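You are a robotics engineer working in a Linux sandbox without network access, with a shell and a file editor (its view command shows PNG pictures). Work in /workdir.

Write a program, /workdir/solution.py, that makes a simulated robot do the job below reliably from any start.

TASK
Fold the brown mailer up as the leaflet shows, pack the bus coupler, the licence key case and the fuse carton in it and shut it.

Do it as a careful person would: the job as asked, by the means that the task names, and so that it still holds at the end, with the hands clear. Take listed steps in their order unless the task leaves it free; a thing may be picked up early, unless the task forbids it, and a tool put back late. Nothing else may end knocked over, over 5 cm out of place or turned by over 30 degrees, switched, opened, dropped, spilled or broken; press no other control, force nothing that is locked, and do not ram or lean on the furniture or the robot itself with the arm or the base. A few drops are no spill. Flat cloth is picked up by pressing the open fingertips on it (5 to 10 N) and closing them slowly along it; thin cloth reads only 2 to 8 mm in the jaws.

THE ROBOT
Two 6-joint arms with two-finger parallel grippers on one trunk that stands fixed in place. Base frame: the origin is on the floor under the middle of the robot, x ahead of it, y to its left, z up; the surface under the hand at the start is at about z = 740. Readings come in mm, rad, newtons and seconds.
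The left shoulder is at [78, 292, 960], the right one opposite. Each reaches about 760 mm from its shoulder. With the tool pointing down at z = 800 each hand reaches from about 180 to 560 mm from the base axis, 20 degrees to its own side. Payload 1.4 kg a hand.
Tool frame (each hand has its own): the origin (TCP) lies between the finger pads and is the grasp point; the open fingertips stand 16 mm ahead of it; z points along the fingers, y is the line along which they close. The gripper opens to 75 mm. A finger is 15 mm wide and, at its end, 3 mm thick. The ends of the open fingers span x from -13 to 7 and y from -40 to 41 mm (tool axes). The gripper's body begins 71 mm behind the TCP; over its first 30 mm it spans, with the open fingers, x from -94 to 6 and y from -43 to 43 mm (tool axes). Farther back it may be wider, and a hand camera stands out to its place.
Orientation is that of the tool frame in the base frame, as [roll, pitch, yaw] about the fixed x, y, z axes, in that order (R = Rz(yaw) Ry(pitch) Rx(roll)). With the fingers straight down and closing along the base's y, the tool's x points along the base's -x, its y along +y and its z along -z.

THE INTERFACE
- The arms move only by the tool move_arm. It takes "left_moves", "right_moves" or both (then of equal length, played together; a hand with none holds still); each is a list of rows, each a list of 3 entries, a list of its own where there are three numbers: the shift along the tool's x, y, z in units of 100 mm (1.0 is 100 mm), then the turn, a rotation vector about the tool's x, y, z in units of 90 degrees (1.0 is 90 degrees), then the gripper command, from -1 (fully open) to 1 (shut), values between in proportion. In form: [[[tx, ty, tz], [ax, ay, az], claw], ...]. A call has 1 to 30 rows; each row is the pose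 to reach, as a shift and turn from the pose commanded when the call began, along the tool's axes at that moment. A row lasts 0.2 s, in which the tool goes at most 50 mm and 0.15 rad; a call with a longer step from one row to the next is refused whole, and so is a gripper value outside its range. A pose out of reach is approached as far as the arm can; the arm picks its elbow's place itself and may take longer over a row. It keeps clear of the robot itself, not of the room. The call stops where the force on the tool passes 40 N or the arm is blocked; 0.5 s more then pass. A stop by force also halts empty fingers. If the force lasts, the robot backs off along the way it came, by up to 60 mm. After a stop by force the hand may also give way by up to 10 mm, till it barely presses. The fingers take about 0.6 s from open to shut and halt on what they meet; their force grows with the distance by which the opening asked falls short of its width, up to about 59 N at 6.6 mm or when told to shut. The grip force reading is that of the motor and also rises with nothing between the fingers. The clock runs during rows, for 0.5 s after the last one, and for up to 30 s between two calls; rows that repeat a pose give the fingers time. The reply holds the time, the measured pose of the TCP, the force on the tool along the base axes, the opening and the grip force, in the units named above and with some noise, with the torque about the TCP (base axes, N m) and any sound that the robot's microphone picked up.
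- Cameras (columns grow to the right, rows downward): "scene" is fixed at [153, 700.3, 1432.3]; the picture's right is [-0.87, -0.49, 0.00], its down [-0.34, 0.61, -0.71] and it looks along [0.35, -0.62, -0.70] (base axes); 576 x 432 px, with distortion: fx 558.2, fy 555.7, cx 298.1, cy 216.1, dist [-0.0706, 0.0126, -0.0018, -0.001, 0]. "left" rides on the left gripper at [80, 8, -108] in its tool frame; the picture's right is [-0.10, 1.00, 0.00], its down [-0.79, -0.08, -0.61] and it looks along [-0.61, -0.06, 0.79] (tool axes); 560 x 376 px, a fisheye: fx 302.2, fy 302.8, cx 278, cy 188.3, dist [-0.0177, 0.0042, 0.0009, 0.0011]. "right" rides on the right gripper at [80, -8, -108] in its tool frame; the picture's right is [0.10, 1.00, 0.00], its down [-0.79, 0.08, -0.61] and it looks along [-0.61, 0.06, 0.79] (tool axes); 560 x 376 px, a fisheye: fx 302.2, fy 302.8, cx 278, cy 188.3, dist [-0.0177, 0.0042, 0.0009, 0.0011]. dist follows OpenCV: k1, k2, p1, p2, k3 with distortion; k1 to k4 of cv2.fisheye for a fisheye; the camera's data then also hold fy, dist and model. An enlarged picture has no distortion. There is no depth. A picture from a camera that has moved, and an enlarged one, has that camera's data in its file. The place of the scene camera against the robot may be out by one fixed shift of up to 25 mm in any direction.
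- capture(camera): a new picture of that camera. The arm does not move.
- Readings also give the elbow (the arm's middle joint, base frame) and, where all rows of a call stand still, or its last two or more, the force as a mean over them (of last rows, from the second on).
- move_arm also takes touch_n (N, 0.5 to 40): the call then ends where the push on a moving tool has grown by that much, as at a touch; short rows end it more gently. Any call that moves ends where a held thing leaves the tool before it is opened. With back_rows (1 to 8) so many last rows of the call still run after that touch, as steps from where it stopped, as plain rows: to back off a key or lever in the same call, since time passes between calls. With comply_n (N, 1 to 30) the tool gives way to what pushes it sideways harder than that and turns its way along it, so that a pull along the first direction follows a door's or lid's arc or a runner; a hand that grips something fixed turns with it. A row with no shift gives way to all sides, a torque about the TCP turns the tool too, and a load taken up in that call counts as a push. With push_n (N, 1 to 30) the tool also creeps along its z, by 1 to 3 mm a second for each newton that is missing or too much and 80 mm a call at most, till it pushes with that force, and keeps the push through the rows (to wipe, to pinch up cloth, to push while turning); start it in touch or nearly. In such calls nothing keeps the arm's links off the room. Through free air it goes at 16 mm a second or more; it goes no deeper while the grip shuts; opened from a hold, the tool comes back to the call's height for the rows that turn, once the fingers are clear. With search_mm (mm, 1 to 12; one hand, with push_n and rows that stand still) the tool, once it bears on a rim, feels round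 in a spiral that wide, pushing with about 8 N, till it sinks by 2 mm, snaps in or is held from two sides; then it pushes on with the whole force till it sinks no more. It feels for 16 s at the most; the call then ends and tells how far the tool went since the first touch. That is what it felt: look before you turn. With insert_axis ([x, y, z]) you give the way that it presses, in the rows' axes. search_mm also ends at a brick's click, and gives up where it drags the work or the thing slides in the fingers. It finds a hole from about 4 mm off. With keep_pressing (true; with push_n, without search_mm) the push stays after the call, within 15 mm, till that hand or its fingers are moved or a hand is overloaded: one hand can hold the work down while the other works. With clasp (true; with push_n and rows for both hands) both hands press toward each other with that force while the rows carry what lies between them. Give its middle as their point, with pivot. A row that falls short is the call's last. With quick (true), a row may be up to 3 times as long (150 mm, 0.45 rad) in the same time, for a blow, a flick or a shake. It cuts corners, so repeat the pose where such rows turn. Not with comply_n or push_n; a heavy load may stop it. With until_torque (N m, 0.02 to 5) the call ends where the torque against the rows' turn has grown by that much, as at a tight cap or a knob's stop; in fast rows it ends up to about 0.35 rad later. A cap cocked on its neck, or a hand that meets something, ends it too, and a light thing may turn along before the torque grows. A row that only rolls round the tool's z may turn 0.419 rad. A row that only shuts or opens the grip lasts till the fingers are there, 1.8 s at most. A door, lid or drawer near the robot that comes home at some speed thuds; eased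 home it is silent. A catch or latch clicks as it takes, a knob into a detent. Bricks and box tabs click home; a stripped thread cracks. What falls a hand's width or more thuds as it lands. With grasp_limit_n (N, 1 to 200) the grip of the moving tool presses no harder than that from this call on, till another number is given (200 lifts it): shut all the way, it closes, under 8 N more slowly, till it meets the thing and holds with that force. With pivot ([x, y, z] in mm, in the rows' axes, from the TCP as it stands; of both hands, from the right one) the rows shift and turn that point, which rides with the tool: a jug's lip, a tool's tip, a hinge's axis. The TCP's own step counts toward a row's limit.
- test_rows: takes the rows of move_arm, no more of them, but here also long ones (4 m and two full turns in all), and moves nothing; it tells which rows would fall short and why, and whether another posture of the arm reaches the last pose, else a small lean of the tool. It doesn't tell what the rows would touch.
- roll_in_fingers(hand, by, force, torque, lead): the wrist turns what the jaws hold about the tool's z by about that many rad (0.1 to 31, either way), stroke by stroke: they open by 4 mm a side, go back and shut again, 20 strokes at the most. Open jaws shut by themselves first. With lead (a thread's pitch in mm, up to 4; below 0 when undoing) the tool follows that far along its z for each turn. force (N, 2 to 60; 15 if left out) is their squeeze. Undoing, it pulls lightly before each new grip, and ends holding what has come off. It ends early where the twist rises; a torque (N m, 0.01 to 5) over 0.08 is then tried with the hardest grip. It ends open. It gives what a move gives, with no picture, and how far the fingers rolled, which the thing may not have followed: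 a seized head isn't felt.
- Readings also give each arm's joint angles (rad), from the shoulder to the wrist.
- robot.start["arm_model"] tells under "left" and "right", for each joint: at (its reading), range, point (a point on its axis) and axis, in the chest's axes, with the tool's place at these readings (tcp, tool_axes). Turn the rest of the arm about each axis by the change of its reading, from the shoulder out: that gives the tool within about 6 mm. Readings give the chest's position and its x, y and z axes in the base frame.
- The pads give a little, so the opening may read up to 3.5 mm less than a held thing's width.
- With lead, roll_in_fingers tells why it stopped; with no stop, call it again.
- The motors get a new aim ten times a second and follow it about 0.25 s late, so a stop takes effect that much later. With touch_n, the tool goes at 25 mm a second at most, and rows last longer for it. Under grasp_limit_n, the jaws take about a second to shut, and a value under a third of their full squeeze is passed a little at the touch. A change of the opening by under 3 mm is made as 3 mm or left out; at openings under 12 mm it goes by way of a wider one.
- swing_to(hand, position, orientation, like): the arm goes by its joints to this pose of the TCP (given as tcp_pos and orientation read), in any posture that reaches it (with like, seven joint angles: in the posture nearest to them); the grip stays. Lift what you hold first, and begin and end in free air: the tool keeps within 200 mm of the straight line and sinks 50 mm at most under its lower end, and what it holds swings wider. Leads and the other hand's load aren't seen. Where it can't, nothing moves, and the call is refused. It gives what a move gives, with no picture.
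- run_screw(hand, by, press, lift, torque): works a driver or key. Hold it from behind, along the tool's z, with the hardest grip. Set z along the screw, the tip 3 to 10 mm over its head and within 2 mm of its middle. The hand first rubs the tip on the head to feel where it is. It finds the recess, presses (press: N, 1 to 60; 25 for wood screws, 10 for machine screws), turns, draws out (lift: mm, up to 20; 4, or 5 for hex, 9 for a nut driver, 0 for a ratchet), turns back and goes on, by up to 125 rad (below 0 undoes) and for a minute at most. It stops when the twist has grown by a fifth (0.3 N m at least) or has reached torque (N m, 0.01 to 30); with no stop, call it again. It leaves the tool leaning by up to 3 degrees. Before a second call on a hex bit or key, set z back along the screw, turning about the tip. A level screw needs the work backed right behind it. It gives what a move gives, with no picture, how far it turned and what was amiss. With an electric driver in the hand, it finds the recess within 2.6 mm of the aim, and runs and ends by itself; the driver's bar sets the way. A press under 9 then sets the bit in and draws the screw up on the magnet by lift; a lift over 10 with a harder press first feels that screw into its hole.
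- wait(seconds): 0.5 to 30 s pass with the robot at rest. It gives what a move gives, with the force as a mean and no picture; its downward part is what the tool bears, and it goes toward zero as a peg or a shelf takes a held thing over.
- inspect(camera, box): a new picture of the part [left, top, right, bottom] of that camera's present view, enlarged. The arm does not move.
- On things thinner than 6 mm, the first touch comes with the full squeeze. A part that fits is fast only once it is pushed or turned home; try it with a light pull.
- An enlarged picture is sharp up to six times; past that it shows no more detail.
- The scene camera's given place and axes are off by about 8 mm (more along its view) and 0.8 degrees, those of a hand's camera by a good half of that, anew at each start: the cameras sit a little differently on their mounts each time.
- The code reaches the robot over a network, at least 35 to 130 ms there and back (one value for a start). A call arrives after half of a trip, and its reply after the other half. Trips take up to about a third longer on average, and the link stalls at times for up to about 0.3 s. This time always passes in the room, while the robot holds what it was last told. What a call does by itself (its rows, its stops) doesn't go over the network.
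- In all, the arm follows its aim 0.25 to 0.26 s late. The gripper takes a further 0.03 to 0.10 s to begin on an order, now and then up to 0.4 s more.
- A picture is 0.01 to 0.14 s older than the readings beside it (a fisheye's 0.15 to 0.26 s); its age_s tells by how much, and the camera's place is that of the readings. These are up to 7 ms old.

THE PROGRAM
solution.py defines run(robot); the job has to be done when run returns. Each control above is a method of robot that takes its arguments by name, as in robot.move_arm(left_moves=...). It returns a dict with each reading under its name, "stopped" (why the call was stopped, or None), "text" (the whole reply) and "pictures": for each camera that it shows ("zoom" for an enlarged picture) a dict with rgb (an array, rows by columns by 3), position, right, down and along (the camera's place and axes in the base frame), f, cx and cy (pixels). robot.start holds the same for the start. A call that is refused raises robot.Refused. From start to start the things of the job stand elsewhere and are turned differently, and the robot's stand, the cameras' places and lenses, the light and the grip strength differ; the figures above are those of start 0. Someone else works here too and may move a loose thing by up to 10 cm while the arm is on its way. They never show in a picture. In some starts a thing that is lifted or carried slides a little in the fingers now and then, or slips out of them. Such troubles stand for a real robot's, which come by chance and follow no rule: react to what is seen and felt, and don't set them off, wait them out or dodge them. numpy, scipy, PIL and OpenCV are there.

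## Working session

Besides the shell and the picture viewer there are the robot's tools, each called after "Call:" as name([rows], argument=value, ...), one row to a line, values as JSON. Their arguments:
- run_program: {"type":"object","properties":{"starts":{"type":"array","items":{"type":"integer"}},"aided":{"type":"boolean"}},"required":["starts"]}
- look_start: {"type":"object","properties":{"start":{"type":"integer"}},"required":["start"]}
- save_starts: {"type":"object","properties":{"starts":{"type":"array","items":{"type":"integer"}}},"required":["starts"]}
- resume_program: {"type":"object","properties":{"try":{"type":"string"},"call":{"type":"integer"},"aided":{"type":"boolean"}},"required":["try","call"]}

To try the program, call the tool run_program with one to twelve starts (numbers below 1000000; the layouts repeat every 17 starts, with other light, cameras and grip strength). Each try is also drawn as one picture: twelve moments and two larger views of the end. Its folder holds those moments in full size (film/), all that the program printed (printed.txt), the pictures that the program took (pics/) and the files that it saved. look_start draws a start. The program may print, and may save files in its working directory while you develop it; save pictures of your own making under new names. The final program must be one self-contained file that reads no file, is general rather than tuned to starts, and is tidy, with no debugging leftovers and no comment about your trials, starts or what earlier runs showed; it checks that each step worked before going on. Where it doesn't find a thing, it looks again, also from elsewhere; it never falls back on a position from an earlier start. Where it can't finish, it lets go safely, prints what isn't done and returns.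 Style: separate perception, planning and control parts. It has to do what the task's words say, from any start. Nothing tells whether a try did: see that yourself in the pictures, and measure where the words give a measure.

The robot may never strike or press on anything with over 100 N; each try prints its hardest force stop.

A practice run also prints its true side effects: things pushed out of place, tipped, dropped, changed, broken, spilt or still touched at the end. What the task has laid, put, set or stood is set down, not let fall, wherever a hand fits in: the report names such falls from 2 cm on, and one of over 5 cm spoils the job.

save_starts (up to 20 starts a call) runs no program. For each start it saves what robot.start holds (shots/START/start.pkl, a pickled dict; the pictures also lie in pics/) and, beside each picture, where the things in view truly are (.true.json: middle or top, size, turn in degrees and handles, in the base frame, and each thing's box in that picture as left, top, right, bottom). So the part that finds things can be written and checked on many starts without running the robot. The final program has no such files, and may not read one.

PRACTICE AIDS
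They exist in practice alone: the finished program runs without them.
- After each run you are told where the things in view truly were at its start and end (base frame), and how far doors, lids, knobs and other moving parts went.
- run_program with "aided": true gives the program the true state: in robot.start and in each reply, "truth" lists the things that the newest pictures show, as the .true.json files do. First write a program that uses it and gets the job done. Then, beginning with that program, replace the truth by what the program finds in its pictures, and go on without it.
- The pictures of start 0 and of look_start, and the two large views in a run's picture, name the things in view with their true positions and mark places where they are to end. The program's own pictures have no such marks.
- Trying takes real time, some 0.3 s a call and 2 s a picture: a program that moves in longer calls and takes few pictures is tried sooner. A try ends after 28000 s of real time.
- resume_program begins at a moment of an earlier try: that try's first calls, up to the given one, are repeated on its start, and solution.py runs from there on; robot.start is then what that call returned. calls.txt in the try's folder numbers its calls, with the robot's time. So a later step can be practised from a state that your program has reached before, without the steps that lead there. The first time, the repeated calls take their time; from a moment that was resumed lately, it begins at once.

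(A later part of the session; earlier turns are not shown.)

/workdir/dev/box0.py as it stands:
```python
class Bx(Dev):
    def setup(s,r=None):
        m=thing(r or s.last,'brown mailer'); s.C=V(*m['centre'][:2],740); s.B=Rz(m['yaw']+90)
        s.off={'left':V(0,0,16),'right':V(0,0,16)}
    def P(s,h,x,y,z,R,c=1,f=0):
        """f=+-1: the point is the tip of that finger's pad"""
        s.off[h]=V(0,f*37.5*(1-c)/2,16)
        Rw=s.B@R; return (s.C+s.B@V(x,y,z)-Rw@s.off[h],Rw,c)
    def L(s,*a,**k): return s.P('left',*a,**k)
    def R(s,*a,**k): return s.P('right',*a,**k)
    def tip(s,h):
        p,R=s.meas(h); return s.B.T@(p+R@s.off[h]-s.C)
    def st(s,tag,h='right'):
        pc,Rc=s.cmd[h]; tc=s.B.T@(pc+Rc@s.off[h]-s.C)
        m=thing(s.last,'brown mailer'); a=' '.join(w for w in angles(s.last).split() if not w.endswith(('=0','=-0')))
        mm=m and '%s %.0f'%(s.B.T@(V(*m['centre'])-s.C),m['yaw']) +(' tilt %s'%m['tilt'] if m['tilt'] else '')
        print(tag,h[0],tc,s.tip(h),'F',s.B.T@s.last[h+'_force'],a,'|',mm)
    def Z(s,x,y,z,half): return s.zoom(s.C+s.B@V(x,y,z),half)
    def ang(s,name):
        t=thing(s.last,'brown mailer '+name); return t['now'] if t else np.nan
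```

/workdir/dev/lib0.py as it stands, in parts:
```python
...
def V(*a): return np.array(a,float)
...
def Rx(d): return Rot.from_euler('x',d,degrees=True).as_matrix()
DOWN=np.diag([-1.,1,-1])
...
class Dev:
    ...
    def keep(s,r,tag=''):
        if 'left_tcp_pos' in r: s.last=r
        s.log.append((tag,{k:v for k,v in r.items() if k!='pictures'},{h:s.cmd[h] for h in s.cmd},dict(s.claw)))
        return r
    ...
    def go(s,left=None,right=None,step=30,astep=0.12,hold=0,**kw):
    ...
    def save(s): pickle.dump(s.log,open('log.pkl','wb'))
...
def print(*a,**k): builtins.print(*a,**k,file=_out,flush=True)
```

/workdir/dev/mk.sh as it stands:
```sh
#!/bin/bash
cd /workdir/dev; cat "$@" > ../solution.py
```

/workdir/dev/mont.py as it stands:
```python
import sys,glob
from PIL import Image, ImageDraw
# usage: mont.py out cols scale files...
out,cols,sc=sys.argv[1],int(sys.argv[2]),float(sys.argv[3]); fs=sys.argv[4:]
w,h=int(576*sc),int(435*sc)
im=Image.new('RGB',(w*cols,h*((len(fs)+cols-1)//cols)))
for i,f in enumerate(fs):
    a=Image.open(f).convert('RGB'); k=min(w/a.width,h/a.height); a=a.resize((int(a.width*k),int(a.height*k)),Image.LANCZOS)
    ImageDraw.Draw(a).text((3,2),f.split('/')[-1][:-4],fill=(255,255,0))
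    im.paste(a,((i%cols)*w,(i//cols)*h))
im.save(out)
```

View /workdir/tmp/a.png

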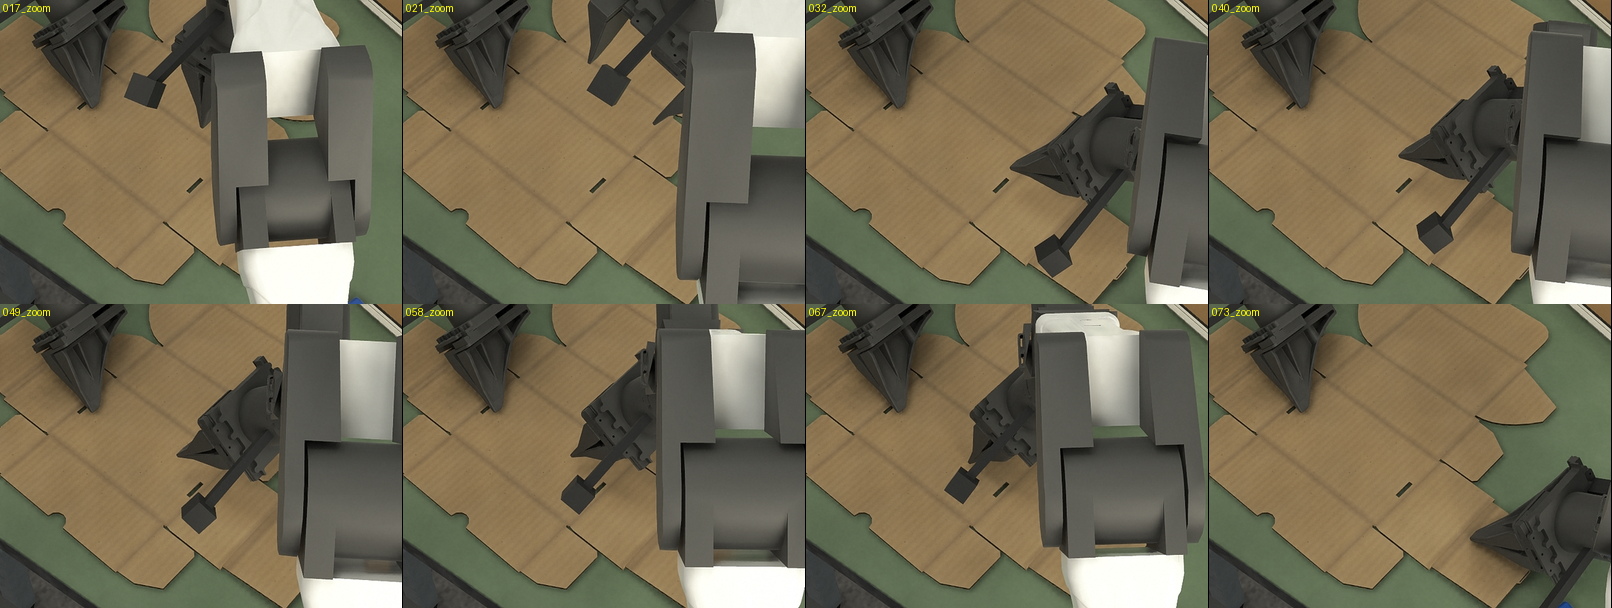

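```bash
cd /workdir/dev; cat > e4.py <<'E'
def run(robot):
    d=Bx(robot); d.setup()
    RL=Rx(-45)@DOWN
    RR=Rx(15)@DOWN
    d.go(left=d.L(0,75,30,RL),right=d.R(25,-245,30,RR,-1,-1),hold=2)
    d.go(left=d.L(0,75,-20,RL),right=d.R(25,-245,-3,RR,-1,-1),step=8,hold=1)
    d.go(right=d.R(25,-218,-2,RR,-1,-1),step=4,hold=1)
    d.path({'right':[d.R(25,-88-130*np.cos(t),130*np.sin(t),RR,-1,-1) for t in np.radians(np.arange(2,34,2))]}); d.st('lift')
    d.go(right=d.R(25,-245,50,RR,-1,-1),step=6); d.st('off')
    RR=Rx(40)@DOWN
    d.go(right=d.R(25,-250,10,RR,-1,-1)); d.go(right=d.R(25,-250,0,RR,-1,-1),step=5); d.st('down')
    d.go(right=d.R(15,-205,0,RR,-1,-1),step=5); d.st('under')
    if d.ang('right outer wall')<2: return
    for th in (16,32,44):
        t=np.radians(th)
        d.go(right=d.R(5,-88-115*np.cos(t),115*np.sin(t),RR,-1,-1),step=8); d.st('lift%d'%th)
    t=np.radians(50)
    d.go(right=d.R(0,-88-120*np.cos(t),120*np.sin(t),RR,1),step=8,hold=2); d.st('pinch')
    for th in (70,90):
        t=np.radians(th)
        d.go(right=d.R(0,-88-120*np.cos(t),120*np.sin(t),Rx(90-th)@DOWN,1),step=8); d.st('fold%d'%th)
    d.Z(0,-88,60,200)
    d.go(right=d.R(0,-88,120,DOWN,-1),hold=3); d.st('open')
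    d.go(right=d.R(0,-110,200,Rx(20)@DOWN,-1)); d.st('free')
    d.Z(0,-88,60,200)
    for s in (2,20):
        d.keep(robot.wait(seconds=s)); d.st('wait')
    RR=Rx(55)@DOWN
    d.go(right=d.R(0,-260,200,RR,1)); d.go(right=d.R(0,-260,10,RR,1))
    for thm in (90,110,130,150,170):
        d.go(right=d.R(0,-170,10,RR,1))
        path=[]
        for th in range(20,thm+1,5):
            t=np.radians(th); path.append(d.R(0,-88-58*np.cos(t)-4*np.sin(t),58*np.sin(t)-4*np.cos(t),Rx(55 if th<100 else 55-(th-100)*.4)@DOWN,1))
        d.path({'right':path+path[-1:]*2}); d.st('fold%d'%thm)
        d.Z(0,-88,60,200)
        d.path({'right':path[::-1]}); d.go(right=d.R(0,-170,10,RR,1)); d.st('free')
        d.keep(robot.wait(seconds=5)); d.st('wait')
    d.Z(0,-88,60,200)
    d.save()
E
./mk.sh lib0.py kin.py box0.py e4.py
```

```text
(no output)
```

Call:
run_program(starts=[10], aided=true)

```text
start 10: the program ran to its end; ended at 19 s after 8 calls; force stops 0; side effects: parcel box is still touched; parcel box right inner is still touched; picture: runs/010_start10/film.png
truly, at the start (base frame, mm): brown mailer middle [407.0, 117.0, 741.0], turned -96.0 degrees; bus coupler middle [555.0, -187.0, 748.0], turned 165.0 degrees; brown mailer inside top [411.0, 117.0, 743.0], turned -96.0 degrees; licence key case middle [351.0, -192.0, 748.0], turned -108.0 degrees; fuse carton middle [566.0, 302.0, 748.0], turned -129.0 degrees; earplugs middle [302.0, -460.0, 762.0], turned -90.0 degrees; brown mailer left front ear middle [333.0, 233.0, 741.0], turned to -0.0 degrees (shut 90.0, open 0.0); brown mailer left outer wall middle [419.0, 240.0, 741.0], turned to -0.0 degrees (shut 90.0, open 0.0); brown mailer front wall middle [321.0, 126.0, 741.0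], turned to 0.0 degrees (shut 90.0, open 0.0); brown mailer left wall top middle [423.0, 279.0, 741.0], turned to -0.0 degrees (shut 90.0, open 0.0); brown mailer left inner wall middle [427.0, 317.0, 741.0], turned to -0.0 degrees (shut 90.0, open 0.0); brown mailer left back ear middle [503.0, 216.0, 741.0], turned to 0.0 degrees (shut 90.0, open 0.0); folded blue t-shirt middle [495.0, -412.0, 771.0], turned -89.0 degrees; brown mailer back wall middle [494.0, 108.0, 741.0], turned to -0.0 degrees (shut 90.0, open 0.0); brown mailer right front ear middle [312.0, 18.0, 741.0], turned to -0.0 degrees (shut 90.0, open 0.0); folded blue t-shirt middle [498.0, -408.0, 750.0], turned -91.0 degrees
truly, at the end (base frame, mm): brown mailer middle [408.0, 122.0, 741.0], turned -96.0 degrees; bus coupler middle [555.0, -187.0, 748.0], turned 165.0 degrees; brown mailer inside top [412.0, 121.0, 743.0], turned -96.0 degrees; licence key case middle [351.0, -192.0, 748.0], turned -108.0 degrees; fuse carton middle [566.0, 302.0, 748.0], turned -129.0 degrees; brown mailer right inner wall middle [387.0, -78.0, 742.0], turned to 0.0 degrees (shut 90.0, open 0.0); brown mailer left outer wall middle [421.0, 245.0, 741.0], turned to 0.0 degrees (shut 90.0, open 0.0); brown mailer right wall top middle [391.0, -40.0, 742.0], turned to 0.1 degrees (shut 90.0, open 0.0); brown mailer left wall top middle [426.0, 284.0, 742.0], turned to 0.0 degrees (shut 90.0, open 0.0); brown mailer left back ear middle [505.0, 220.0, 742.0], turned to 0.0 degrees (shut 90.0, open 0.0); brown mailer left front ear middle [335.0, 238.0, 742.0], turned to 0.0 degrees (shut 90.0, open 0.0); brown mailer right outer wall middle [395.0, -1.0, 742.0], turned to 0.1 degrees (shut 90.0, open 0.0); brown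 mailer back wall middle [495.0, 113.0, 742.0], turned to 0.0 degrees (shut 90.0, open 0.0); brown mailer front wall middle [322.0, 131.0, 742.0], turned to 0.1 degrees (shut 90.0, open 0.0); brown mailer left inner wall middle [430.0, 321.0, 742.0], turned to 0.0 degrees (shut 90.0, open 0.0); brown mailer right back ear middle [482.0, 6.0, 742.0], turned to 0.0 degrees (shut 90.0, open 0.0)
truly, parts that move: brown mailer left front ear turns from 90 (shut) to 0 (open) degrees: -0 at the start, -0 to -0 on the way, 0 at the end; brown mailer left outer wall turns from 90 (shut) to 0 (open) degrees: -0 at the start, -0 to 0.1 on the way, 0 at the end; brown mailer front wall turns from 90 (shut) to 0 (open) degrees: 0 at the start, 0 to 0.1 on the way, 0.1 at the end; brown mailer left wall top turns from 90 (shut) to 0 (open) degrees: -0 at the start, -0 to -0 on the way, 0 at the end; brown mailer left inner wall turns from 90 (shut) to 0 (open) degrees: -0 at the start, -0 to -0 on the way, 0 at the end; brown mailer left back ear turns from 90 (shut) to 0 (open) degrees: 0 at the start, 0 to 0 on the way, 0 at the end; brown mailer back wall turns from 90 (shut) to 0 (open) degrees: -0 at the start, -0 to -0 on the way, 0 at the end; brown mailer right front ear turns from 90 (shut) to 0 (open) degrees: -0 at the start, -0 to -0 on the way, -0 at the end
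```

```bash
cd /workdir; R=$(ls -d runs/* | tail -1); cat $R/out.txt | sed 's/\[[^]]*\] \[/[/'; python3 dev/mont.py tmp/a.png 4 0.7 $(ls $R/pics/*zoom.png | tail -8)
```

```text
lift r [  26.3 -202.5   64.8] F [-4.5 -2.6  0.6]  | [ 1.1 -0.9  1. ] -96
off r [  24.3 -246.3   47.6] F [ 1.8  0.9 -0.9]  | [ 1.1 -0.9  1. ] -96
down r [  25.8 -249.9    3.8] F [-1.8 -0.7  1.6]  | [ 1.2 -1.9  1. ] -96
under r [  23.9 -224.4    4.4] F [ 0.9 -6.7  6. ]  | [0.5 5.1 1. ] -96ls: cannot access 'runs/010_start10/pics/*zoom.png': No such file or directory
Traceback (most recent call last):
AttributeError: '_idat' object has no attribute 'fileno'

During handling of the above exception, another exception occurred:

Traceback (most recent call last):
  File "/workdir/dev/mont.py", line 11, in <module>
    im.save(out)
    ~~~~~~~^^^^^
ValueError: cannot write empty image
```

View /workdir/tmp/a.png

```bash
cd /workdir/dev; cat > e5.py <<'E'
def run(robot):
    d=Bx(robot); d.setup()
    RL=Rx(-30)@DOWN
    d.go(left=d.L(0,60,30,RL),right=d.R(25,-245,40,DOWN,-1,-1),hold=2)
    d.go(left=d.L(0,60,-35,RL),step=8)
    def tryit(name,RR,c,f,push,zd,step,x):
        d.setup(); 
        d.go(right=d.R(x,-245,25,RR,c,f))
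        d.go(right=d.R(x,-245,-2,RR,c,f),step=8,hold=1); a=d.tip('right')
        d.go(right=d.R(x,-235+push,a[2]+zd,RR,c,f),step=4,hold=1); b=d.tip('right')
        d.go(right=d.R(x,-235+push+2,22,RR,c,f),step=step,hold=1)
        print(name,push,zd,step,x,'z0 %.1f'%a[2],b,d.tip('right'),'ang %.1f %.1f'%(d.ang('right outer wall'),d.ang('right inner wall')))
        d.go(right=d.R(x,-255,25,RR,c,f),step=8)
        d.go(right=d.R(x,-225,25,RR,c,f)); d.go(right=d.R(x,-225,-4,RR,c,f),step=10); d.go(right=d.R(x,-225,25,RR,c,f))
    for x in (25,-25):
      for tilt in (6,12,18):
        for push in (16,28):
            tryit('pad%d'%tilt,Rx(tilt)@DOWN,-1,-1,push,-3,4,x)
    for tilt in (-5,5,15):
        for push in (16,28):
            tryit('shut%d'%tilt,Rx(tilt)@DOWN,1,0,push,-3,4,25)
    d.save()
E
./mk.sh lib0.py kin.py box0.py e5.py
```

```text
(no output)
```

Call:
run_program(starts=[10], aided=true)

```text
start 10: the program ran to its end; ended at 211 s after 146 calls; force stops 0; side effects: parcel box is still touched; picture: runs/011_start10/film.png
truly, at the start (base frame, mm): brown mailer middle [407.0, 117.0, 741.0], turned -96.0 degrees; bus coupler middle [555.0, -187.0, 748.0], turned 165.0 degrees; brown mailer inside top [411.0, 117.0, 743.0], turned -96.0 degrees; licence key case middle [351.0, -192.0, 748.0], turned -108.0 degrees; fuse carton middle [566.0, 302.0, 748.0], turned -129.0 degrees; earplugs middle [302.0, -460.0, 762.0], turned -90.0 degrees; brown mailer left front ear middle [333.0, 233.0, 741.0], turned to -0.0 degrees (shut 90.0, open 0.0); brown mailer left outer wall middle [419.0, 240.0, 741.0], turned to -0.0 degrees (shut 90.0, open 0.0); brown mailer front wall middle [321.0, 126.0, 741.0], turned to 0.0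 degrees (shut 90.0, open 0.0); brown mailer left wall top middle [423.0, 279.0, 741.0], turned to -0.0 degrees (shut 90.0, open 0.0); brown mailer left inner wall middle [427.0, 317.0, 741.0], turned to -0.0 degrees (shut 90.0, open 0.0); brown mailer left back ear middle [503.0, 216.0, 741.0], turned to 0.0 degrees (shut 90.0, open 0.0); folded blue t-shirt middle [495.0, -412.0, 771.0], turned -89.0 degrees; brown mailer back wall middle [494.0, 108.0, 741.0], turned to -0.0 degrees (shut 90.0, open 0.0); brown mailer right front ear middle [312.0, 18.0, 741.0], turned to -0.0 degrees (shut 90.0, open 0.0); folded blue t-shirt middle [498.0, -408.0, 750.0], turned -91.0 degrees
truly, at the end (base frame, mm): brown mailer middle [407.0, 113.0, 741.0], turned -96.0 degrees; bus coupler middle [555.0, -187.0, 748.0], turned 165.0 degrees; brown mailer inside top [411.0, 112.0, 743.0], turned -96.0 degrees; licence key case middle [351.0, -192.0, 748.0], turned -108.0 degrees; fuse carton middle [566.0, 302.0, 748.0], turned -129.0 degrees; brown mailer right inner wall middle [386.0, -87.0, 742.0], turned to 0.0 degrees (shut 90.0, open 0.0); brown mailer left outer wall middle [421.0, 236.0, 742.0], turned to 0.0 degrees (shut 90.0, open 0.0); brown mailer right wall top middle [390.0, -49.0, 742.0], turned to -0.0 degrees (shut 90.0, open 0.0); brown mailer left back ear middle [504.0, 210.0, 742.0], turned to 0.0 degrees (shut 90.0, open 0.0); brown mailer left wall top middle [425.0, 275.0, 742.0], turned to -0.0 degrees (shut 90.0, open 0.0); brown mailer left front ear middle [334.0, 229.0, 742.0], turned to 0.0 degrees (shut 90.0, open 0.0); brown mailer back wall middle [494.0, 103.0, 741.0], turned to 0.0 degrees (shut 90.0, open 0.0); brown mailer front wall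 middle [321.0, 122.0, 742.0], turned to 0.0 degrees (shut 90.0, open 0.0); brown mailer right outer wall middle [394.0, -11.0, 742.0], turned to 0.0 degrees (shut 90.0, open 0.0); brown mailer left inner wall middle [429.0, 312.0, 742.0], turned to -0.0 degrees (shut 90.0, open 0.0); brown mailer right back ear middle [481.0, -4.0, 742.0], turned to -0.0 degrees (shut 90.0, open 0.0)
truly, parts that move: brown mailer left front ear turns from 90 (shut) to 0 (open) degrees: -0 at the start, -0 to -0 on the way, 0 at the end; brown mailer left outer wall turns from 90 (shut) to 0 (open) degrees: -0 at the start, -0 to -0 on the way, 0 at the end; brown mailer front wall turns from 90 (shut) to 0 (open) degrees: 0 at the start, 0 to 0 on the way, 0 at the end; brown mailer left wall top turns from 90 (shut) to 0 (open) degrees: -0 at the start, -0 to -0 on the way, -0 at the end; brown mailer left inner wall turns from 90 (shut) to 0 (open) degrees: -0 at the start, -0 to -0 on the way, -0 at the end; brown mailer left back ear turns from 90 (shut) to 0 (open) degrees: 0 at the start, 0 to 0 on the way, 0 at the end; brown mailer back wall turns from 90 (shut) to 0 (open) degrees: -0 at the start, -0 to -0 on the way, 0 at the end; brown mailer right front ear turns from 90 (shut) to 0 (open) degrees: -0 at the start, -0 to -0 on the way, -0 at the end
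```

```bash
cd /workdir; R=$(ls -d runs/* | tail -1); cat $R/out.txt
```

```text
pad6 16 -3 4 25 z0 0.7 [  24.5 -228.8    0.4] [  24.5 -228.4   17.2] ang 4.3 1.8
pad6 28 -3 4 25 z0 0.5 [  23.7 -227.6    1.1] [  23.9 -226.9   17.3] ang 3.7 2.5
pad12 16 -3 4 25 z0 1.4 [  24.3 -229.2    1.2] [  24.9 -228.3   16.5] ang 3.9 1.6
pad12 28 -3 4 25 z0 1.2 [  23.2 -228.4    1.1] [  23.7 -227.8   16.6] ang 3.4 2.3
pad18 16 -3 4 25 z0 1.9 [  25.  -229.     1.8] [  25.1 -228.4   16.2] ang 3.6 1.6
pad18 28 -3 4 25 z0 1.8 [  24.1 -228.6    1.5] [  24.6 -227.6   15.7] ang 2.9 2.0
pad6 16 -3 4 -25 z0 0.9 [ -26.  -229.6    0.6] [ -25.8 -228.5   18.2] ang 4.6 2.0
pad6 28 -3 4 -25 z0 0.6 [ -26.1 -228.8    2. ] [ -26.9 -227.8   17.8] ang 4.0 2.4
pad12 16 -3 4 -25 z0 1.4 [ -25.1 -233.1    1.1] [ -25.2 -228.3   16.7] ang 3.8 1.6
pad12 28 -3 4 -25 z0 1.1 [ -26.4 -228.4    1.2] [ -26.9 -227.3   16.7] ang 3.2 2.7
pad18 16 -3 4 -25 z0 1.9 [ -25.8 -229.4    2.2] [ -25.6 -228.6   17. ] ang 3.8 1.8
pad18 28 -3 4 -25 z0 1.8 [ -24.9 -228.9    1.6] [ -26.  -228.2   14.8] ang 2.7 2.0
shut-5 16 -3 4 25 z0 0.5 [  24.5 -232.5    0.3] [  24.5 -231.5   17.7] ang 3.7 2.8
shut-5 28 -3 4 25 z0 0.6 [  25.4 -231.     0.4] [  25.4 -229.8   17.4] ang 2.7 3.8
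shut5 16 -3 4 25 z0 0.7 [  25.3 -231.5    0.7] [  25.3 -230.3   16.9] ang 4.0 2.0
shut5 28 -3 4 25 z0 0.9 [  24.9 -230.8    0.5] [  25.2 -229.7   15.5] ang 2.1 3.5
shut15 16 -3 4 25 z0 1.9 [  23.9 -231.6    1.4] [  24.3 -231.2   14.8] ang 3.2 1.6
shut15 28 -3 4 25 z0 1.4 [  26.  -231.2    1.5] [  26.2 -230.5   12.3] ang 2.2 1.6
```

```bash
cd /workdir/dev; python3 - <<'E'
s=open('e4.py').read()
a=s.index("    RR=Rx(15)"); b=s.index("    RR=Rx(40)@DOWN")
s=s[:a]+'''    RR=DOWN
    d.go(left=d.L(0,75,30,RL),right=d.R(25,-245,30,RR,1),hold=2)
    d.go(left=d.L(0,75,-30,RL),right=d.R(25,-245,-2,RR,1),step=8,hold=1)
    d.go(right=d.R(25,-215,-2,RR,1),step=4,hold=1)
    d.path({'right':[d.R(25,-88-125*np.cos(t),125*np.sin(t),Rx(-np.degrees(t)*.6)@DOWN,1) for t in np.radians(np.arange(2,40,2))]}); d.st('lift')
    d.go(right=d.R(25,-235,65,RR,1),step=4); d.st('off')
'''+s[b:]
open('e4.py','w').write(s)
E
./mk.sh lib0.py kin.py box0.py e4.py
```

```text
(no output)
```

Call:
run_program(starts=[10], aided=true)

```text
start 10: the program ran to its end; ended at 21 s after 8 calls; force stops 0; side effects: parcel box is still touched; parcel box right inner is still touched; picture: runs/012_start10/film.png
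truly, at the start (base frame, mm): brown mailer middle [407.0, 117.0, 741.0], turned -96.0 degrees; bus coupler middle [555.0, -187.0, 748.0], turned 165.0 degrees; brown mailer inside top [411.0, 117.0, 743.0], turned -96.0 degrees; licence key case middle [351.0, -192.0, 748.0], turned -108.0 degrees; fuse carton middle [566.0, 302.0, 748.0], turned -129.0 degrees; earplugs middle [302.0, -460.0, 762.0], turned -90.0 degrees; brown mailer left front ear middle [333.0, 233.0, 741.0], turned to -0.0 degrees (shut 90.0, open 0.0); brown mailer left outer wall middle [419.0, 240.0, 741.0], turned to -0.0 degrees (shut 90.0, open 0.0); brown mailer front wall middle [321.0, 126.0, 741.0], turned to 0.0 degrees (shut 90.0, open 0.0); brown mailer left wall top middle [423.0, 279.0, 741.0], turned to -0.0 degrees (shut 90.0, open 0.0); brown mailer left inner wall middle [427.0, 317.0, 741.0], turned to -0.0 degrees (shut 90.0, open 0.0); brown mailer left back ear middle [503.0, 216.0, 741.0], turned to 0.0 degrees (shut 90.0, open 0.0); folded blue t-shirt middle [495.0, -412.0, 771.0], turned -89.0 degrees; brown mailer back wall middle [494.0, 108.0, 741.0], turned to -0.0 degrees (shut 90.0, open 0.0); brown mailer right front ear middle [312.0, 18.0, 741.0], turned to -0.0 degrees (shut 90.0, open 0.0); folded blue t-shirt middle [498.0, -408.0, 750.0], turned -91.0 degrees
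truly, at the end (base frame, mm): brown mailer middle [408.0, 120.0, 741.0], turned -96.0 degrees; bus coupler middle [555.0, -187.0, 748.0], turned 165.0 degrees; brown mailer inside top [412.0, 119.0, 743.0], turned -96.0 degrees; licence key case middle [351.0, -192.0, 748.0], turned -108.0 degrees; fuse carton middle [566.0, 302.0, 748.0], turned -129.0 degrees; brown mailer right inner wall middle [388.0, -80.0, 742.0], turned to 0.0 degrees (shut 90.0, open 0.0); brown mailer left outer wall middle [420.0, 243.0, 741.0], turned to 0.0 degrees (shut 90.0, open 0.0); brown mailer right wall top middle [392.0, -42.0, 742.0], turned to 0.0 degrees (shut 90.0, open 0.0); brown mailer left wall top middle [424.0, 282.0, 742.0], turned to -0.0 degrees (shut 90.0, open 0.0); brown mailer left back ear middle [504.0, 218.0, 742.0], turned to 0.0 degrees (shut 90.0, open 0.0); brown mailer left front ear middle [333.0, 235.0, 742.0], turned to 0.1 degrees (shut 90.0, open 0.0); brown mailer right outer wall middle [395.0, -4.0, 742.0], turned to 0.1 degrees (shut 90.0, open 0.0); brown mailer back wall middle [495.0, 111.0, 741.0], turned to 0.0 degrees (shut 90.0, open 0.0); brown mailer front wall middle [322.0, 128.0, 742.0], turned to 0.1 degrees (shut 90.0, open 0.0); brown mailer left inner wall middle [428.0, 319.0, 742.0], turned to -0.0 degrees (shut 90.0, open 0.0); brown mailer right back ear middle [482.0, 4.0, 742.0], turned to 0.1 degrees (shut 90.0, open 0.0)
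truly, parts that move: brown mailer left front ear turns from 90 (shut) to 0 (open) degrees: -0 at the start, -0 to 0.1 on the way, 0.1 at the end; brown mailer left outer wall turns from 90 (shut) to 0 (open) degrees: -0 at the start, -0 to 0.1 on the way, 0 at the end; brown mailer front wall turns from 90 (shut) to 0 (open) degrees: 0 at the start, 0 to 0.1 on the way, 0.1 at the end; brown mailer left wall top turns from 90 (shut) to 0 (open) degrees: -0 at the start, -0 to -0 on the way, -0 at the end; brown mailer left inner wall turns from 90 (shut) to 0 (open) degrees: -0 at the start, -0 to -0 on the way, -0 at the end; brown mailer left back ear turns from 90 (shut) to 0 (open) degrees: 0 at the start, 0 to 0 on the way, 0 at the end; brown mailer back wall turns from 90 (shut) to 0 (open) degrees: -0 at the start, -0 to -0 on the way, 0 at the end; brown mailer right front ear turns from 90 (shut) to 0 (open) degrees: -0 at the start, -0 to -0 on the way, -0 at the end
```

```bash
cd /workdir; R=$(ls -d runs/* | tail -1); cat $R/out.txt | sed 's/\[[^]]*\] \[/[/'; python3 dev/mont.py tmp/a.png 4 0.7 $(ls $R/pics/*.png | tail -8)
```

```text
lift r [  27.9 -187.2   73.1] F [4.2 4.2 0. ]  | [ 0.1 -1.   1. ] -96
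off r [  23.6 -238.3   57.4] F [1.3 0.9 0.1]  | [ 0.1 -1.   1. ] -96
down r [  24.1 -251.3    3.4] F [-2.4 -2.4  5.2]  | [ 0.1 -1.   1. ] -96
under r [  25.  -226.3    3.9] F [-0.1 -9.6  9.4]  | [0.7 3.1 1. ] -96
```

```bash
cd /workdir/dev; cat > e6.py <<'E'
def run(robot):
    d=Bx(robot); d.setup()
    RL=Rx(-45)@DOWN
    RR=Rx(5)@DOWN
    d.go(left=d.L(0,75,30,RL),right=d.R(25,-245,30,RR,1),hold=2)
    d.go(left=d.L(0,75,-30,RL),right=d.R(25,-245,-2,RR,1),step=8,hold=1)
    def arc(a,b,r): d.path({'right':[d.R(25,-88-r*np.cos(t),r*np.sin(t),RR,1) for t in np.radians(np.linspace(a,b,int(abs(b-a)/1.5)+1))]})
    for top in (15,25,35):
        d.go(right=d.R(25,-245,-2,RR,1),step=8,hold=1)
        d.go(right=d.R(25,-217,-2,RR,1),step=4,hold=1); d.st('push')
        for a in range(0,top,5):
            arc(a,a+5,129-a*.2); d.st('lift%d'%(a+5))
        arc(top,top-10,129); d.st('back')
        d.go(right=(d.cmd['right'][0]+d.B@V(0,-25,-12),),step=2); d.st('off')
        d.keep(robot.wait(seconds=5)); d.st('wait')
        d.Z(25,-200,10,100)
    d.save()
E
./mk.sh lib0.py kin.py box0.py e6.py
```

```text
(no output)
```

Call:
run_program(starts=[10], aided=true)

```text
start 10: the program ran to its end; ended at 69 s after 35 calls; force stops 0; side effects: parcel box is still touched; picture: runs/013_start10/film.png
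truly, at the start (base frame, mm): brown mailer middle [407.0, 117.0, 741.0], turned -96.0 degrees; bus coupler middle [555.0, -187.0, 748.0], turned 165.0 degrees; brown mailer inside top [411.0, 117.0, 743.0], turned -96.0 degrees; licence key case middle [351.0, -192.0, 748.0], turned -108.0 degrees; fuse carton middle [566.0, 302.0, 748.0], turned -129.0 degrees; earplugs middle [302.0, -460.0, 762.0], turned -90.0 degrees; brown mailer left front ear middle [333.0, 233.0, 741.0], turned to -0.0 degrees (shut 90.0, open 0.0); brown mailer left outer wall middle [419.0, 240.0, 741.0], turned to -0.0 degrees (shut 90.0, open 0.0); brown mailer front wall middle [321.0, 126.0, 741.0], turned to 0.0 degrees (shut 90.0, open 0.0); brown mailer left wall top middle [423.0, 279.0, 741.0], turned to -0.0 degrees (shut 90.0, open 0.0); brown mailer left inner wall middle [427.0, 317.0, 741.0], turned to -0.0 degrees (shut 90.0, open 0.0); brown mailer left back ear middle [503.0, 216.0, 741.0], turned to 0.0 degrees (shut 90.0, open 0.0); folded blue t-shirt middle [495.0, -412.0, 771.0], turned -89.0 degrees; brown mailer back wall middle [494.0, 108.0, 741.0], turned to -0.0 degrees (shut 90.0, open 0.0); brown mailer right front ear middle [312.0, 18.0, 741.0], turned to -0.0 degrees (shut 90.0, open 0.0); folded blue t-shirt middle [498.0, -408.0, 750.0], turned -91.0 degrees
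truly, at the end (base frame, mm): brown mailer middle [407.0, 116.0, 741.0], turned -96.0 degrees; bus coupler middle [555.0, -187.0, 748.0], turned 165.0 degrees; brown mailer inside top [411.0, 116.0, 743.0], turned -96.0 degrees; licence key case middle [351.0, -192.0, 748.0], turned -108.0 degrees; fuse carton middle [566.0, 302.0, 748.0], turned -129.0 degrees; brown mailer left outer wall middle [420.0, 239.0, 742.0], turned to 0.0 degrees (shut 90.0, open 0.0); brown mailer right inner wall middle [385.0, -83.0, 746.0], turned to 0.1 degrees (shut 90.0, open 0.0); brown mailer left wall top middle [424.0, 278.0, 742.0], turned to -0.0 degrees (shut 90.0, open 0.0); brown mailer left back ear middle [503.0, 214.0, 742.0], turned to 0.0 degrees (shut 90.0, open 0.0); brown mailer right wall top middle [389.0, -46.0, 742.0], turned to 6.8 degrees (shut 90.0, open 0.0); brown mailer left front ear middle [333.0, 232.0, 742.0], turned to 0.0 degrees (shut 90.0, open 0.0); brown mailer back wall middle [493.0, 107.0, 741.0], turned to 0.0 degrees (shut 90.0, open 0.0); brown mailer left inner wall middle [428.0, 316.0, 742.0], turned to -0.0 degrees (shut 90.0, open 0.0); brown mailer front wall middle [321.0, 125.0, 742.0], turned to 0.0 degrees (shut 90.0, open 0.0); brown mailer right outer wall middle [394.0, -7.0, 741.0], turned to -0.0 degrees (shut 90.0, open 0.0); brown mailer right back ear middle [480.0, 0.0, 742.0], turned to 0.0 degrees (shut 90.0, open 0.0)
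truly, parts that move: brown mailer left front ear turns from 90 (shut) to 0 (open) degrees: -0 at the start, -0 to -0 on the way, 0 at the end; brown mailer left outer wall turns from 90 (shut) to 0 (open) degrees: -0 at the start, -0 to -0 on the way, 0 at the end; brown mailer front wall turns from 90 (shut) to 0 (open) degrees: 0 at the start, 0 to 0 on the way, 0 at the end; brown mailer left wall top turns from 90 (shut) to 0 (open) degrees: -0 at the start, -0 to -0 on the way, -0 at the end; brown mailer left inner wall turns from 90 (shut) to 0 (open) degrees: -0 at the start, -0 to -0 on the way, -0 at the end; brown mailer left back ear turns from 90 (shut) to 0 (open) degrees: 0 at the start, 0 to 0 on the way, 0 at the end; brown mailer back wall turns from 90 (shut) to 0 (open) degrees: -0 at the start, -0 to -0 on the way, 0 at the end; brown mailer right front ear turns from 90 (shut) to 0 (open) degrees: -0 at the start, -0 to -0 on the way, -0 at the end
```

```bash
cd /workdir; R=$(ls -d runs/* | tail -1); cat $R/out.txt | cut -d'|' -f1
```

```text
push r [  25. -217.   -2.] [  25.9 -232.5    0.8] F [-1.  -4.2  1.8]  
lift5 r [  25.  -216.5   11.2] [  24.7 -232.1    5.6] F [-1.6 -4.1 -1.1] riw=1 rwt=1 row=1 
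lift10 r [  25.  -214.1   22.2] [  24.4 -231.2   16.8] F [ 0.4 -2.5  0.6] riw=2 rwt=3 row=4 
lift15 r [  25.  -210.7   32.9] [  24.3 -229.1   27.6] F [ 0.7 -3.5  0. ] riw=5 rwt=5 row=5 
back r [  25.  -216.5   11.2] [  24.2 -231.4   13.2] F [-0.  -2.7  0.3] riw=4 rwt=4 row=1 
off r [  25.  -241.5   -0.8] [  25.9 -237.6    1.2] F [2.6 1.9 1. ] riw=1 
wait r [  25.  -241.5   -0.8] [  25.8 -237.6    1.2] F [2.2 1.5 0.4] riw=1 
push r [  25. -217.   -2.] [  24.1 -232.5    0.4] F [-0.7 -3.9  5.1] riw=1 
lift5 r [  25.  -216.5   11.2] [  24.3 -232.4    4.4] F [ 1.2 -3.6 -1.2] riw=1 rwt=1 row=1 
lift10 r [  25.  -214.1   22.2] [  24.3 -231.5   15.8] F [-0.3 -3.1 -0.7] riw=3 rwt=3 row=3 
lift15 r [  25.  -210.7   32.9] [  24.2 -229.2   28. ] F [ 1.1 -2.4 -0.2] riw=5 rwt=6 row=6 
lift20 r [  25.  -206.4   43.1] [  24.  -225.9   37.6] F [ 0.1 -4.8 -0.5] riw=8 rwt=8 row=7 
lift25 r [  25.  -201.3   52.8] [  23.9 -221.9   48.3] F [ 0.8 -3.1  0.2] riw=11 rwt=11 row=8 
back r [  25.  -212.6   33.4] [  24.3 -227.3   34.7] F [ 1.1 -2.   1.3] riw=8 rwt=8 row=6 
off r [  25.  -237.6   21.4] [  24.9 -238.9   18.9] F [0.4 0.8 0.1] riw=1 rwt=1 
wait r [  25.  -237.6   21.4] [  24.7 -238.9   19.1] F [ 1.5 -0.1  0.4] riw=1 rwt=1 
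push r [  25. -217.   -2.] [  25.4 -232.7    0.6] F [-0.2 -4.3  2.4] riw=1 
lift5 r [  25.  -216.5   11.2] [  25.4 -232.3    5.4] F [ 0.6 -2.5 -0.6] riw=1 rwt=1 row=1 
lift10 r [  25.  -214.1   22.2] [  25.6 -231.    16.6] F [ 1.  -3.6 -1.5] riw=3 rwt=3 row=3 
lift15 r [  25.  -210.7   32.9] [  24.7 -229.3   27.1] F [-0.3 -3.8 -0.4] riw=5 rwt=5 row=6 
lift20 r [  25.  -206.4   43.1] [  24.3 -226.2   37.4] F [ 1.1 -4.8  0. ] riw=8 rwt=8 row=7 
lift25 r [  25.  -201.3   52.8] [  24.4 -221.8   48.7] F [ 0.2 -3.9 -0.3] riw=11 rwt=11 row=9 
lift30 r [  25.  -195.4   62. ] [  24.2 -216.    58.2] F [ 0.6 -4.5 -0.2] riw=14 rwt=14 row=10 
lift35 r [  25.  -188.8   70.5] [  24.3 -208.3   67.3] F [ 0.  -2.9  0. ] riw=15 rwt=23 row=10 
back r [  25.  -204.9   54.5] [  24.7 -216.9   54.4] F [ 1.3 -1.1 -0.9] riw=11 rwt=20 row=7 
off r [  25.  -229.9   42.5] [  25.1 -231.4   40.1] F [-0.5  1.3 -0.7] rwt=7 
wait r [  25.  -229.9   42.5] [  24.9 -231.2   40.3] F [ 0.8  0.9 -0.5] rwt=7 
```

```bash
cd /workdir/dev; cat > res.py <<'E'
import sys,pickle,glob,numpy as np
run=glob.glob('/workdir/runs/%03d_*'%int(sys.argv[1]))[0]
L=pickle.load(open(run+'/log.pkl','rb'))
k=int(sys.argv[2]) if len(sys.argv)>2 else len(L)
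off=0
try: off=int(open(run+'/offset.txt').read())
except Exception: pass
if len(sys.argv)<=2: k+=off
_,r,cmd,claw=L[k-1-off]
open('resume.py','w').write('RESUME=(%r,%r)\nRESUME=({h:(np.array(p),np.array(R)) for h,(p,R) in RESUME[0].items()},RESUME[1])\nopen("offset.txt","w").write("%d")\n'%({h:(p.tolist(),R.tolist()) for h,(p,R) in cmd.items()},{h:float(c) for h,c in claw.items()},k))
print(run,k,r.get('time'))
E
python3 res.py 13; tail -2 ../runs/013*/calls.txt
python3 - <<'E'
s=open('e4.py').read()
b=s.index("    RR=Rx(40)@DOWN")
s='''def run(robot):
    d=Bx(robot,RESUME); d.last=d.keep(robot.wait(seconds=0.5)); d.setup()
    d.go(right=d.R(25,-260,50,DOWN,1))
'''+s[b:]
open('e7.py','w').write(s)
E
./mk.sh lib0.py kin.py box0.py resume.py e7.py
```

```text
/workdir/runs/013_start10 35 None
34 69.0 s wait
35 69.0 s inspect
```

Call:
resume_program(try="013_start10", call=35, aided=true)

```text
start 10: the program ran to its end; ended at 76 s after 5 calls; force stops 0; side effects: parcel box is still touched; parcel box right inner is still touched; picture: runs/014_start10/film.png
truly, at the start (base frame, mm): brown mailer middle [407.0, 117.0, 741.0], turned -96.0 degrees; bus coupler middle [555.0, -187.0, 748.0], turned 165.0 degrees; brown mailer inside top [411.0, 117.0, 743.0], turned -96.0 degrees; licence key case middle [351.0, -192.0, 748.0], turned -108.0 degrees; fuse carton middle [566.0, 302.0, 748.0], turned -129.0 degrees; earplugs middle [302.0, -460.0, 762.0], turned -90.0 degrees; brown mailer left front ear middle [333.0, 233.0, 741.0], turned to -0.0 degrees (shut 90.0, open 0.0); brown mailer left outer wall middle [419.0, 240.0, 741.0], turned to -0.0 degrees (shut 90.0, open 0.0); brown mailer front wall middle [321.0, 126.0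, 741.0], turned to 0.0 degrees (shut 90.0, open 0.0); brown mailer left wall top middle [423.0, 279.0, 741.0], turned to -0.0 degrees (shut 90.0, open 0.0); brown mailer left inner wall middle [427.0, 317.0, 741.0], turned to -0.0 degrees (shut 90.0, open 0.0); brown mailer left back ear middle [503.0, 216.0, 741.0], turned to 0.0 degrees (shut 90.0, open 0.0); folded blue t-shirt middle [495.0, -412.0, 771.0], turned -89.0 degrees; brown mailer back wall middle [494.0, 108.0, 741.0], turned to -0.0 degrees (shut 90.0, open 0.0); brown mailer right front ear middle [312.0, 18.0, 741.0], turned to -0.0 degrees (shut 90.0, open 0.0); folded blue t-shirt middle [498.0, -408.0, 750.0], turned -91.0 degrees
truly, at the end (base frame, mm): brown mailer middle [407.0, 116.0, 741.0], turned -96.0 degrees; bus coupler middle [555.0, -187.0, 748.0], turned 165.0 degrees; brown mailer inside top [411.0, 116.0, 743.0], turned -96.0 degrees; licence key case middle [351.0, -192.0, 748.0], turned -108.0 degrees; fuse carton middle [566.0, 302.0, 748.0], turned -129.0 degrees; brown mailer right inner wall middle [386.0, -82.0, 753.0], turned to 2.4 degrees (shut 90.0, open 0.0); brown mailer left outer wall middle [420.0, 240.0, 742.0], turned to 0.0 degrees (shut 90.0, open 0.0); brown mailer right wall top middle [389.0, -45.0, 744.0], turned to 9.8 degrees (shut 90.0, open 0.0); brown mailer left wall top middle [424.0, 278.0, 742.0], turned to -0.0 degrees (shut 90.0, open 0.0); brown mailer left back ear middle [503.0, 214.0, 742.0], turned to 0.0 degrees (shut 90.0, open 0.0); brown mailer right outer wall middle [394.0, -7.0, 742.0], turned to 1.6 degrees (shut 90.0, open 0.0); brown mailer left front ear middle [333.0, 233.0, 742.0], turned to 0.0 degrees (shut 90.0, open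 0.0); brown mailer right back ear middle [480.0, 0.0, 741.0], turned to 0.0 degrees (shut 90.0, open 0.0); brown mailer back wall middle [494.0, 107.0, 741.0], turned to 0.0 degrees (shut 90.0, open 0.0); brown mailer left inner wall middle [428.0, 316.0, 742.0], turned to -0.0 degrees (shut 90.0, open 0.0); brown mailer front wall middle [321.0, 126.0, 742.0], turned to 0.0 degrees (shut 90.0, open 0.0)
truly, parts that move: brown mailer left front ear turns from 90 (shut) to 0 (open) degrees: -0 at the start, -0 to -0 on the way, 0 at the end; brown mailer left outer wall turns from 90 (shut) to 0 (open) degrees: -0 at the start, -0 to -0 on the way, 0 at the end; brown mailer front wall turns from 90 (shut) to 0 (open) degrees: 0 at the start, 0 to 0 on the way, 0 at the end; brown mailer left wall top turns from 90 (shut) to 0 (open) degrees: -0 at the start, -0 to -0 on the way, -0 at the end; brown mailer left inner wall turns from 90 (shut) to 0 (open) degrees: -0 at the start, -0 to -0 on the way, -0 at the end; brown mailer left back ear turns from 90 (shut) to 0 (open) degrees: 0 at the start, 0 to 0 on the way, 0 at the end; brown mailer back wall turns from 90 (shut) to 0 (open) degrees: -0 at the start, -0 to -0 on the way, 0 at the end; brown mailer right front ear turns from 90 (shut) to 0 (open) degrees: -0 at the start, -0 to -0 on the way, -0 at the end
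```

```bash
cd /workdir; R=$(ls -d runs/* | tail -1); cat $R/out.txt | sed 's/\[[^]]*\] \[/[/'; python3 dev/mont.py tmp/a.png 4 0.7 $(ls $R/pics/*.png | tail -8)
```

```text
down r [  25.7 -249.9    3.8] F [-0.1 -0.6  2. ] rwt=7 | [0. 0. 1.] -96
under r [  22.2 -214.1    4.4] F [ 0.2 -3.3  1.3] riw=2 rwt=10 row=2 | [0. 0. 1.] -96
```

```bash
cd /workdir/dev; cat ../runs/014*/calls.txt | tail -7; sed -i "/right outer wall')<2/d" e7.py; ./mk.sh lib0.py kin.py box0.py resume.py e7.py
```

```text
34 69.0 s wait
35 69.0 s inspect
36 70.1 s wait
37 71.1 s move_arm
38 72.8 s move_arm
39 73.8 s move_arm
40 76.3 s move_arm
```

Call:
resume_program(try="013_start10", call=35, aided=true)

```text
start 10: the program crashed; ended at 86 s after 11 calls; force stops 0; side effects: parcel box is still touched; parcel box right inner is still touched; picture: runs/015_start10/film.png
truly, at the start (base frame, mm): brown mailer middle [407.0, 117.0, 741.0], turned -96.0 degrees; bus coupler middle [555.0, -187.0, 748.0], turned 165.0 degrees; brown mailer inside top [411.0, 117.0, 743.0], turned -96.0 degrees; licence key case middle [351.0, -192.0, 748.0], turned -108.0 degrees; fuse carton middle [566.0, 302.0, 748.0], turned -129.0 degrees; earplugs middle [302.0, -460.0, 762.0], turned -90.0 degrees; brown mailer left front ear middle [333.0, 233.0, 741.0], turned to -0.0 degrees (shut 90.0, open 0.0); brown mailer left outer wall middle [419.0, 240.0, 741.0], turned to -0.0 degrees (shut 90.0, open 0.0); brown mailer front wall middle [321.0, 126.0, 741.0], turned to 0.0 degrees (shut 90.0, open 0.0); brown mailer left wall top middle [423.0, 279.0, 741.0], turned to -0.0 degrees (shut 90.0, open 0.0); brown mailer left inner wall middle [427.0, 317.0, 741.0],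 turned to -0.0 degrees (shut 90.0, open 0.0); brown mailer left back ear middle [503.0, 216.0, 741.0], turned to 0.0 degrees (shut 90.0, open 0.0); folded blue t-shirt middle [495.0, -412.0, 771.0], turned -89.0 degrees; brown mailer back wall middle [494.0, 108.0, 741.0], turned to -0.0 degrees (shut 90.0, open 0.0); brown mailer right front ear middle [312.0, 18.0, 741.0], turned to -0.0 degrees (shut 90.0, open 0.0); folded blue t-shirt middle [498.0, -408.0, 750.0], turned -91.0 degrees
truly, at the end (base frame, mm): brown mailer middle [405.0, 116.0, 742.0], turned -97.0 degrees; bus coupler middle [555.0, -187.0, 748.0], turned 165.0 degrees; brown mailer inside top [409.0, 116.0, 744.0], turned -97.0 degrees; licence key case middle [351.0, -192.0, 748.0], turned -108.0 degrees; fuse carton middle [566.0, 302.0, 748.0], turned -129.0 degrees; brown mailer right inner wall middle [393.0, 17.0, 854.0], turned to 2.4 degrees (shut 90.0, open 0.0); brown mailer left outer wall middle [421.0, 239.0, 742.0], turned to 0.9 degrees (shut 90.0, open 0.0); brown mailer right wall top middle [392.0, 15.0, 816.0], turned to 10.7 degrees (shut 90.0, open 0.0); brown mailer left wall top middle [426.0, 278.0, 742.0], turned to -0.0 degrees (shut 90.0, open 0.0); brown mailer left back ear middle [504.0, 212.0, 742.0], turned to 1.4 degrees (shut 90.0, open 0.0); brown mailer right outer wall middle [393.0, 22.0, 778.0], turned to 78.6 degrees (shut 90.0, open 0.0); brown mailer left front ear middle [334.0, 234.0, 742.0], turned to 1.4 degrees (shut 90.0, open 0.0); brown mailer back wall middle [492.0, 105.0, 742.0], turned to -0.0 degrees (shut 90.0, open 0.0); brown mailer front wall middle [319.0, 127.0, 742.0], turned to 0.2 degrees (shut 90.0, open 0.0); brown mailer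 left inner wall middle [430.0, 315.0, 742.0], turned to -0.0 degrees (shut 90.0, open 0.0); brown mailer right back ear middle [477.0, -1.0, 743.0], turned to 0.0 degrees (shut 90.0, open 0.0)
truly, parts that move: brown mailer left front ear turns from 90 (shut) to 0 (open) degrees: -0 at the start, -0 to 1.4 on the way, 1.4 at the end; brown mailer left outer wall turns from 90 (shut) to 0 (open) degrees: -0 at the start, -0 to 1.5 on the way, 0.9 at the end; brown mailer front wall turns from 90 (shut) to 0 (open) degrees: 0 at the start, 0 to 0.2 on the way, 0.2 at the end; brown mailer left wall top turns from 90 (shut) to 0 (open) degrees: -0 at the start, -0 to -0 on the way, -0 at the end; brown mailer left inner wall turns from 90 (shut) to 0 (open) degrees: -0 at the start, -0 to -0 on the way, -0 at the end; brown mailer left back ear turns from 90 (shut) to 0 (open) degrees: 0 at the start, 0 to 1.4 on the way, 1.4 at the end; brown mailer back wall turns from 90 (shut) to 0 (open) degrees: -0 at the start, -0 to -0 on the way, -0 at the end; brown mailer right front ear turns from 90 (shut) to 0 (open) degrees: -0 at the start, -0 to -0 on the way, -0 at the end
Traceback (most recent call last):
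  File "solution.py", line 140, in run
    d.Z(0,-88,60,200)
    ~~~^^^^^^^^^^^^^^
  File "solution.py", line 120, in Z
    def Z(s,x,y,z,half): return s.zoom(s.C+s.B@V(x,y,z),half)
                                ~~~~~~^^^^^^^^^^^^^^^^^^^^^^^
  File "solution.py", line 60, in zoom
    c=s.r.start['pictures']['scene'] if not hasattr(s,'scene') else s.scene
      ~~~~~~~~~~~~~~~~~~~~~^^^^^^^^^
KeyError: 'scene'
```

```bash
cd /workdir; R=$(ls -d runs/* | tail -1); cat $R/out.txt | sed 's/\[[^]]*\] \[/[/'; python3 dev/mont.py tmp/a.png 4 0.7 $(ls $R/pics/*.png | tail -8)
```

```text
down r [  26.5 -249.8    3.7] F [-0.5 -0.6  2.4] rwt=7 | [0. 0. 1.] -96
under r [  22.4 -214.7    4.5] F [ 0.7 -3.5  3.2] riw=2 rwt=10 row=2 | [0. 0. 1.] -96
lift16 r [   8.7 -204.3   26.9] F [ 0.8  0.6 -0.8] riw=5 rwt=13 row=9 | [-1.1  0.9  1. ] -97
lift32 r [   5.8 -190.9   53.9] F [-1.3 -1.3 -1.5] riw=8 rwt=17 row=17 | [-1.1  0.9  2. ] -97
lift44 r [   4.9 -176.7   73.9] F [ 0.1 -0.4 -0.2] riw=8 rwt=18 row=27 | [-1.1  0.9  2. ] -97
pinch r [   3.6 -166.    87.5] F [0.8 0.9 0.5] riw=2 low=1 rwt=9 lbe=1 row=40 lfe=1 | [-2.1  0.8  3. ] -97 tilt 1
fold70 r [   3.7 -134.7  110. ] F [-1.9 -1.5 -2.3] riw=3 low=2 rwt=12 lbe=1 row=56 lfe=1 | [-2.  -0.2  4. ] -97 tilt 1
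fold90 r [  4.1 -94.1 118.2] F [-3.  -6.1 -1.8] riw=2 low=1 rwt=11 lbe=1 row=79 lfe=1 | [-2.  -0.2  2. ] -97 tilt 1
```

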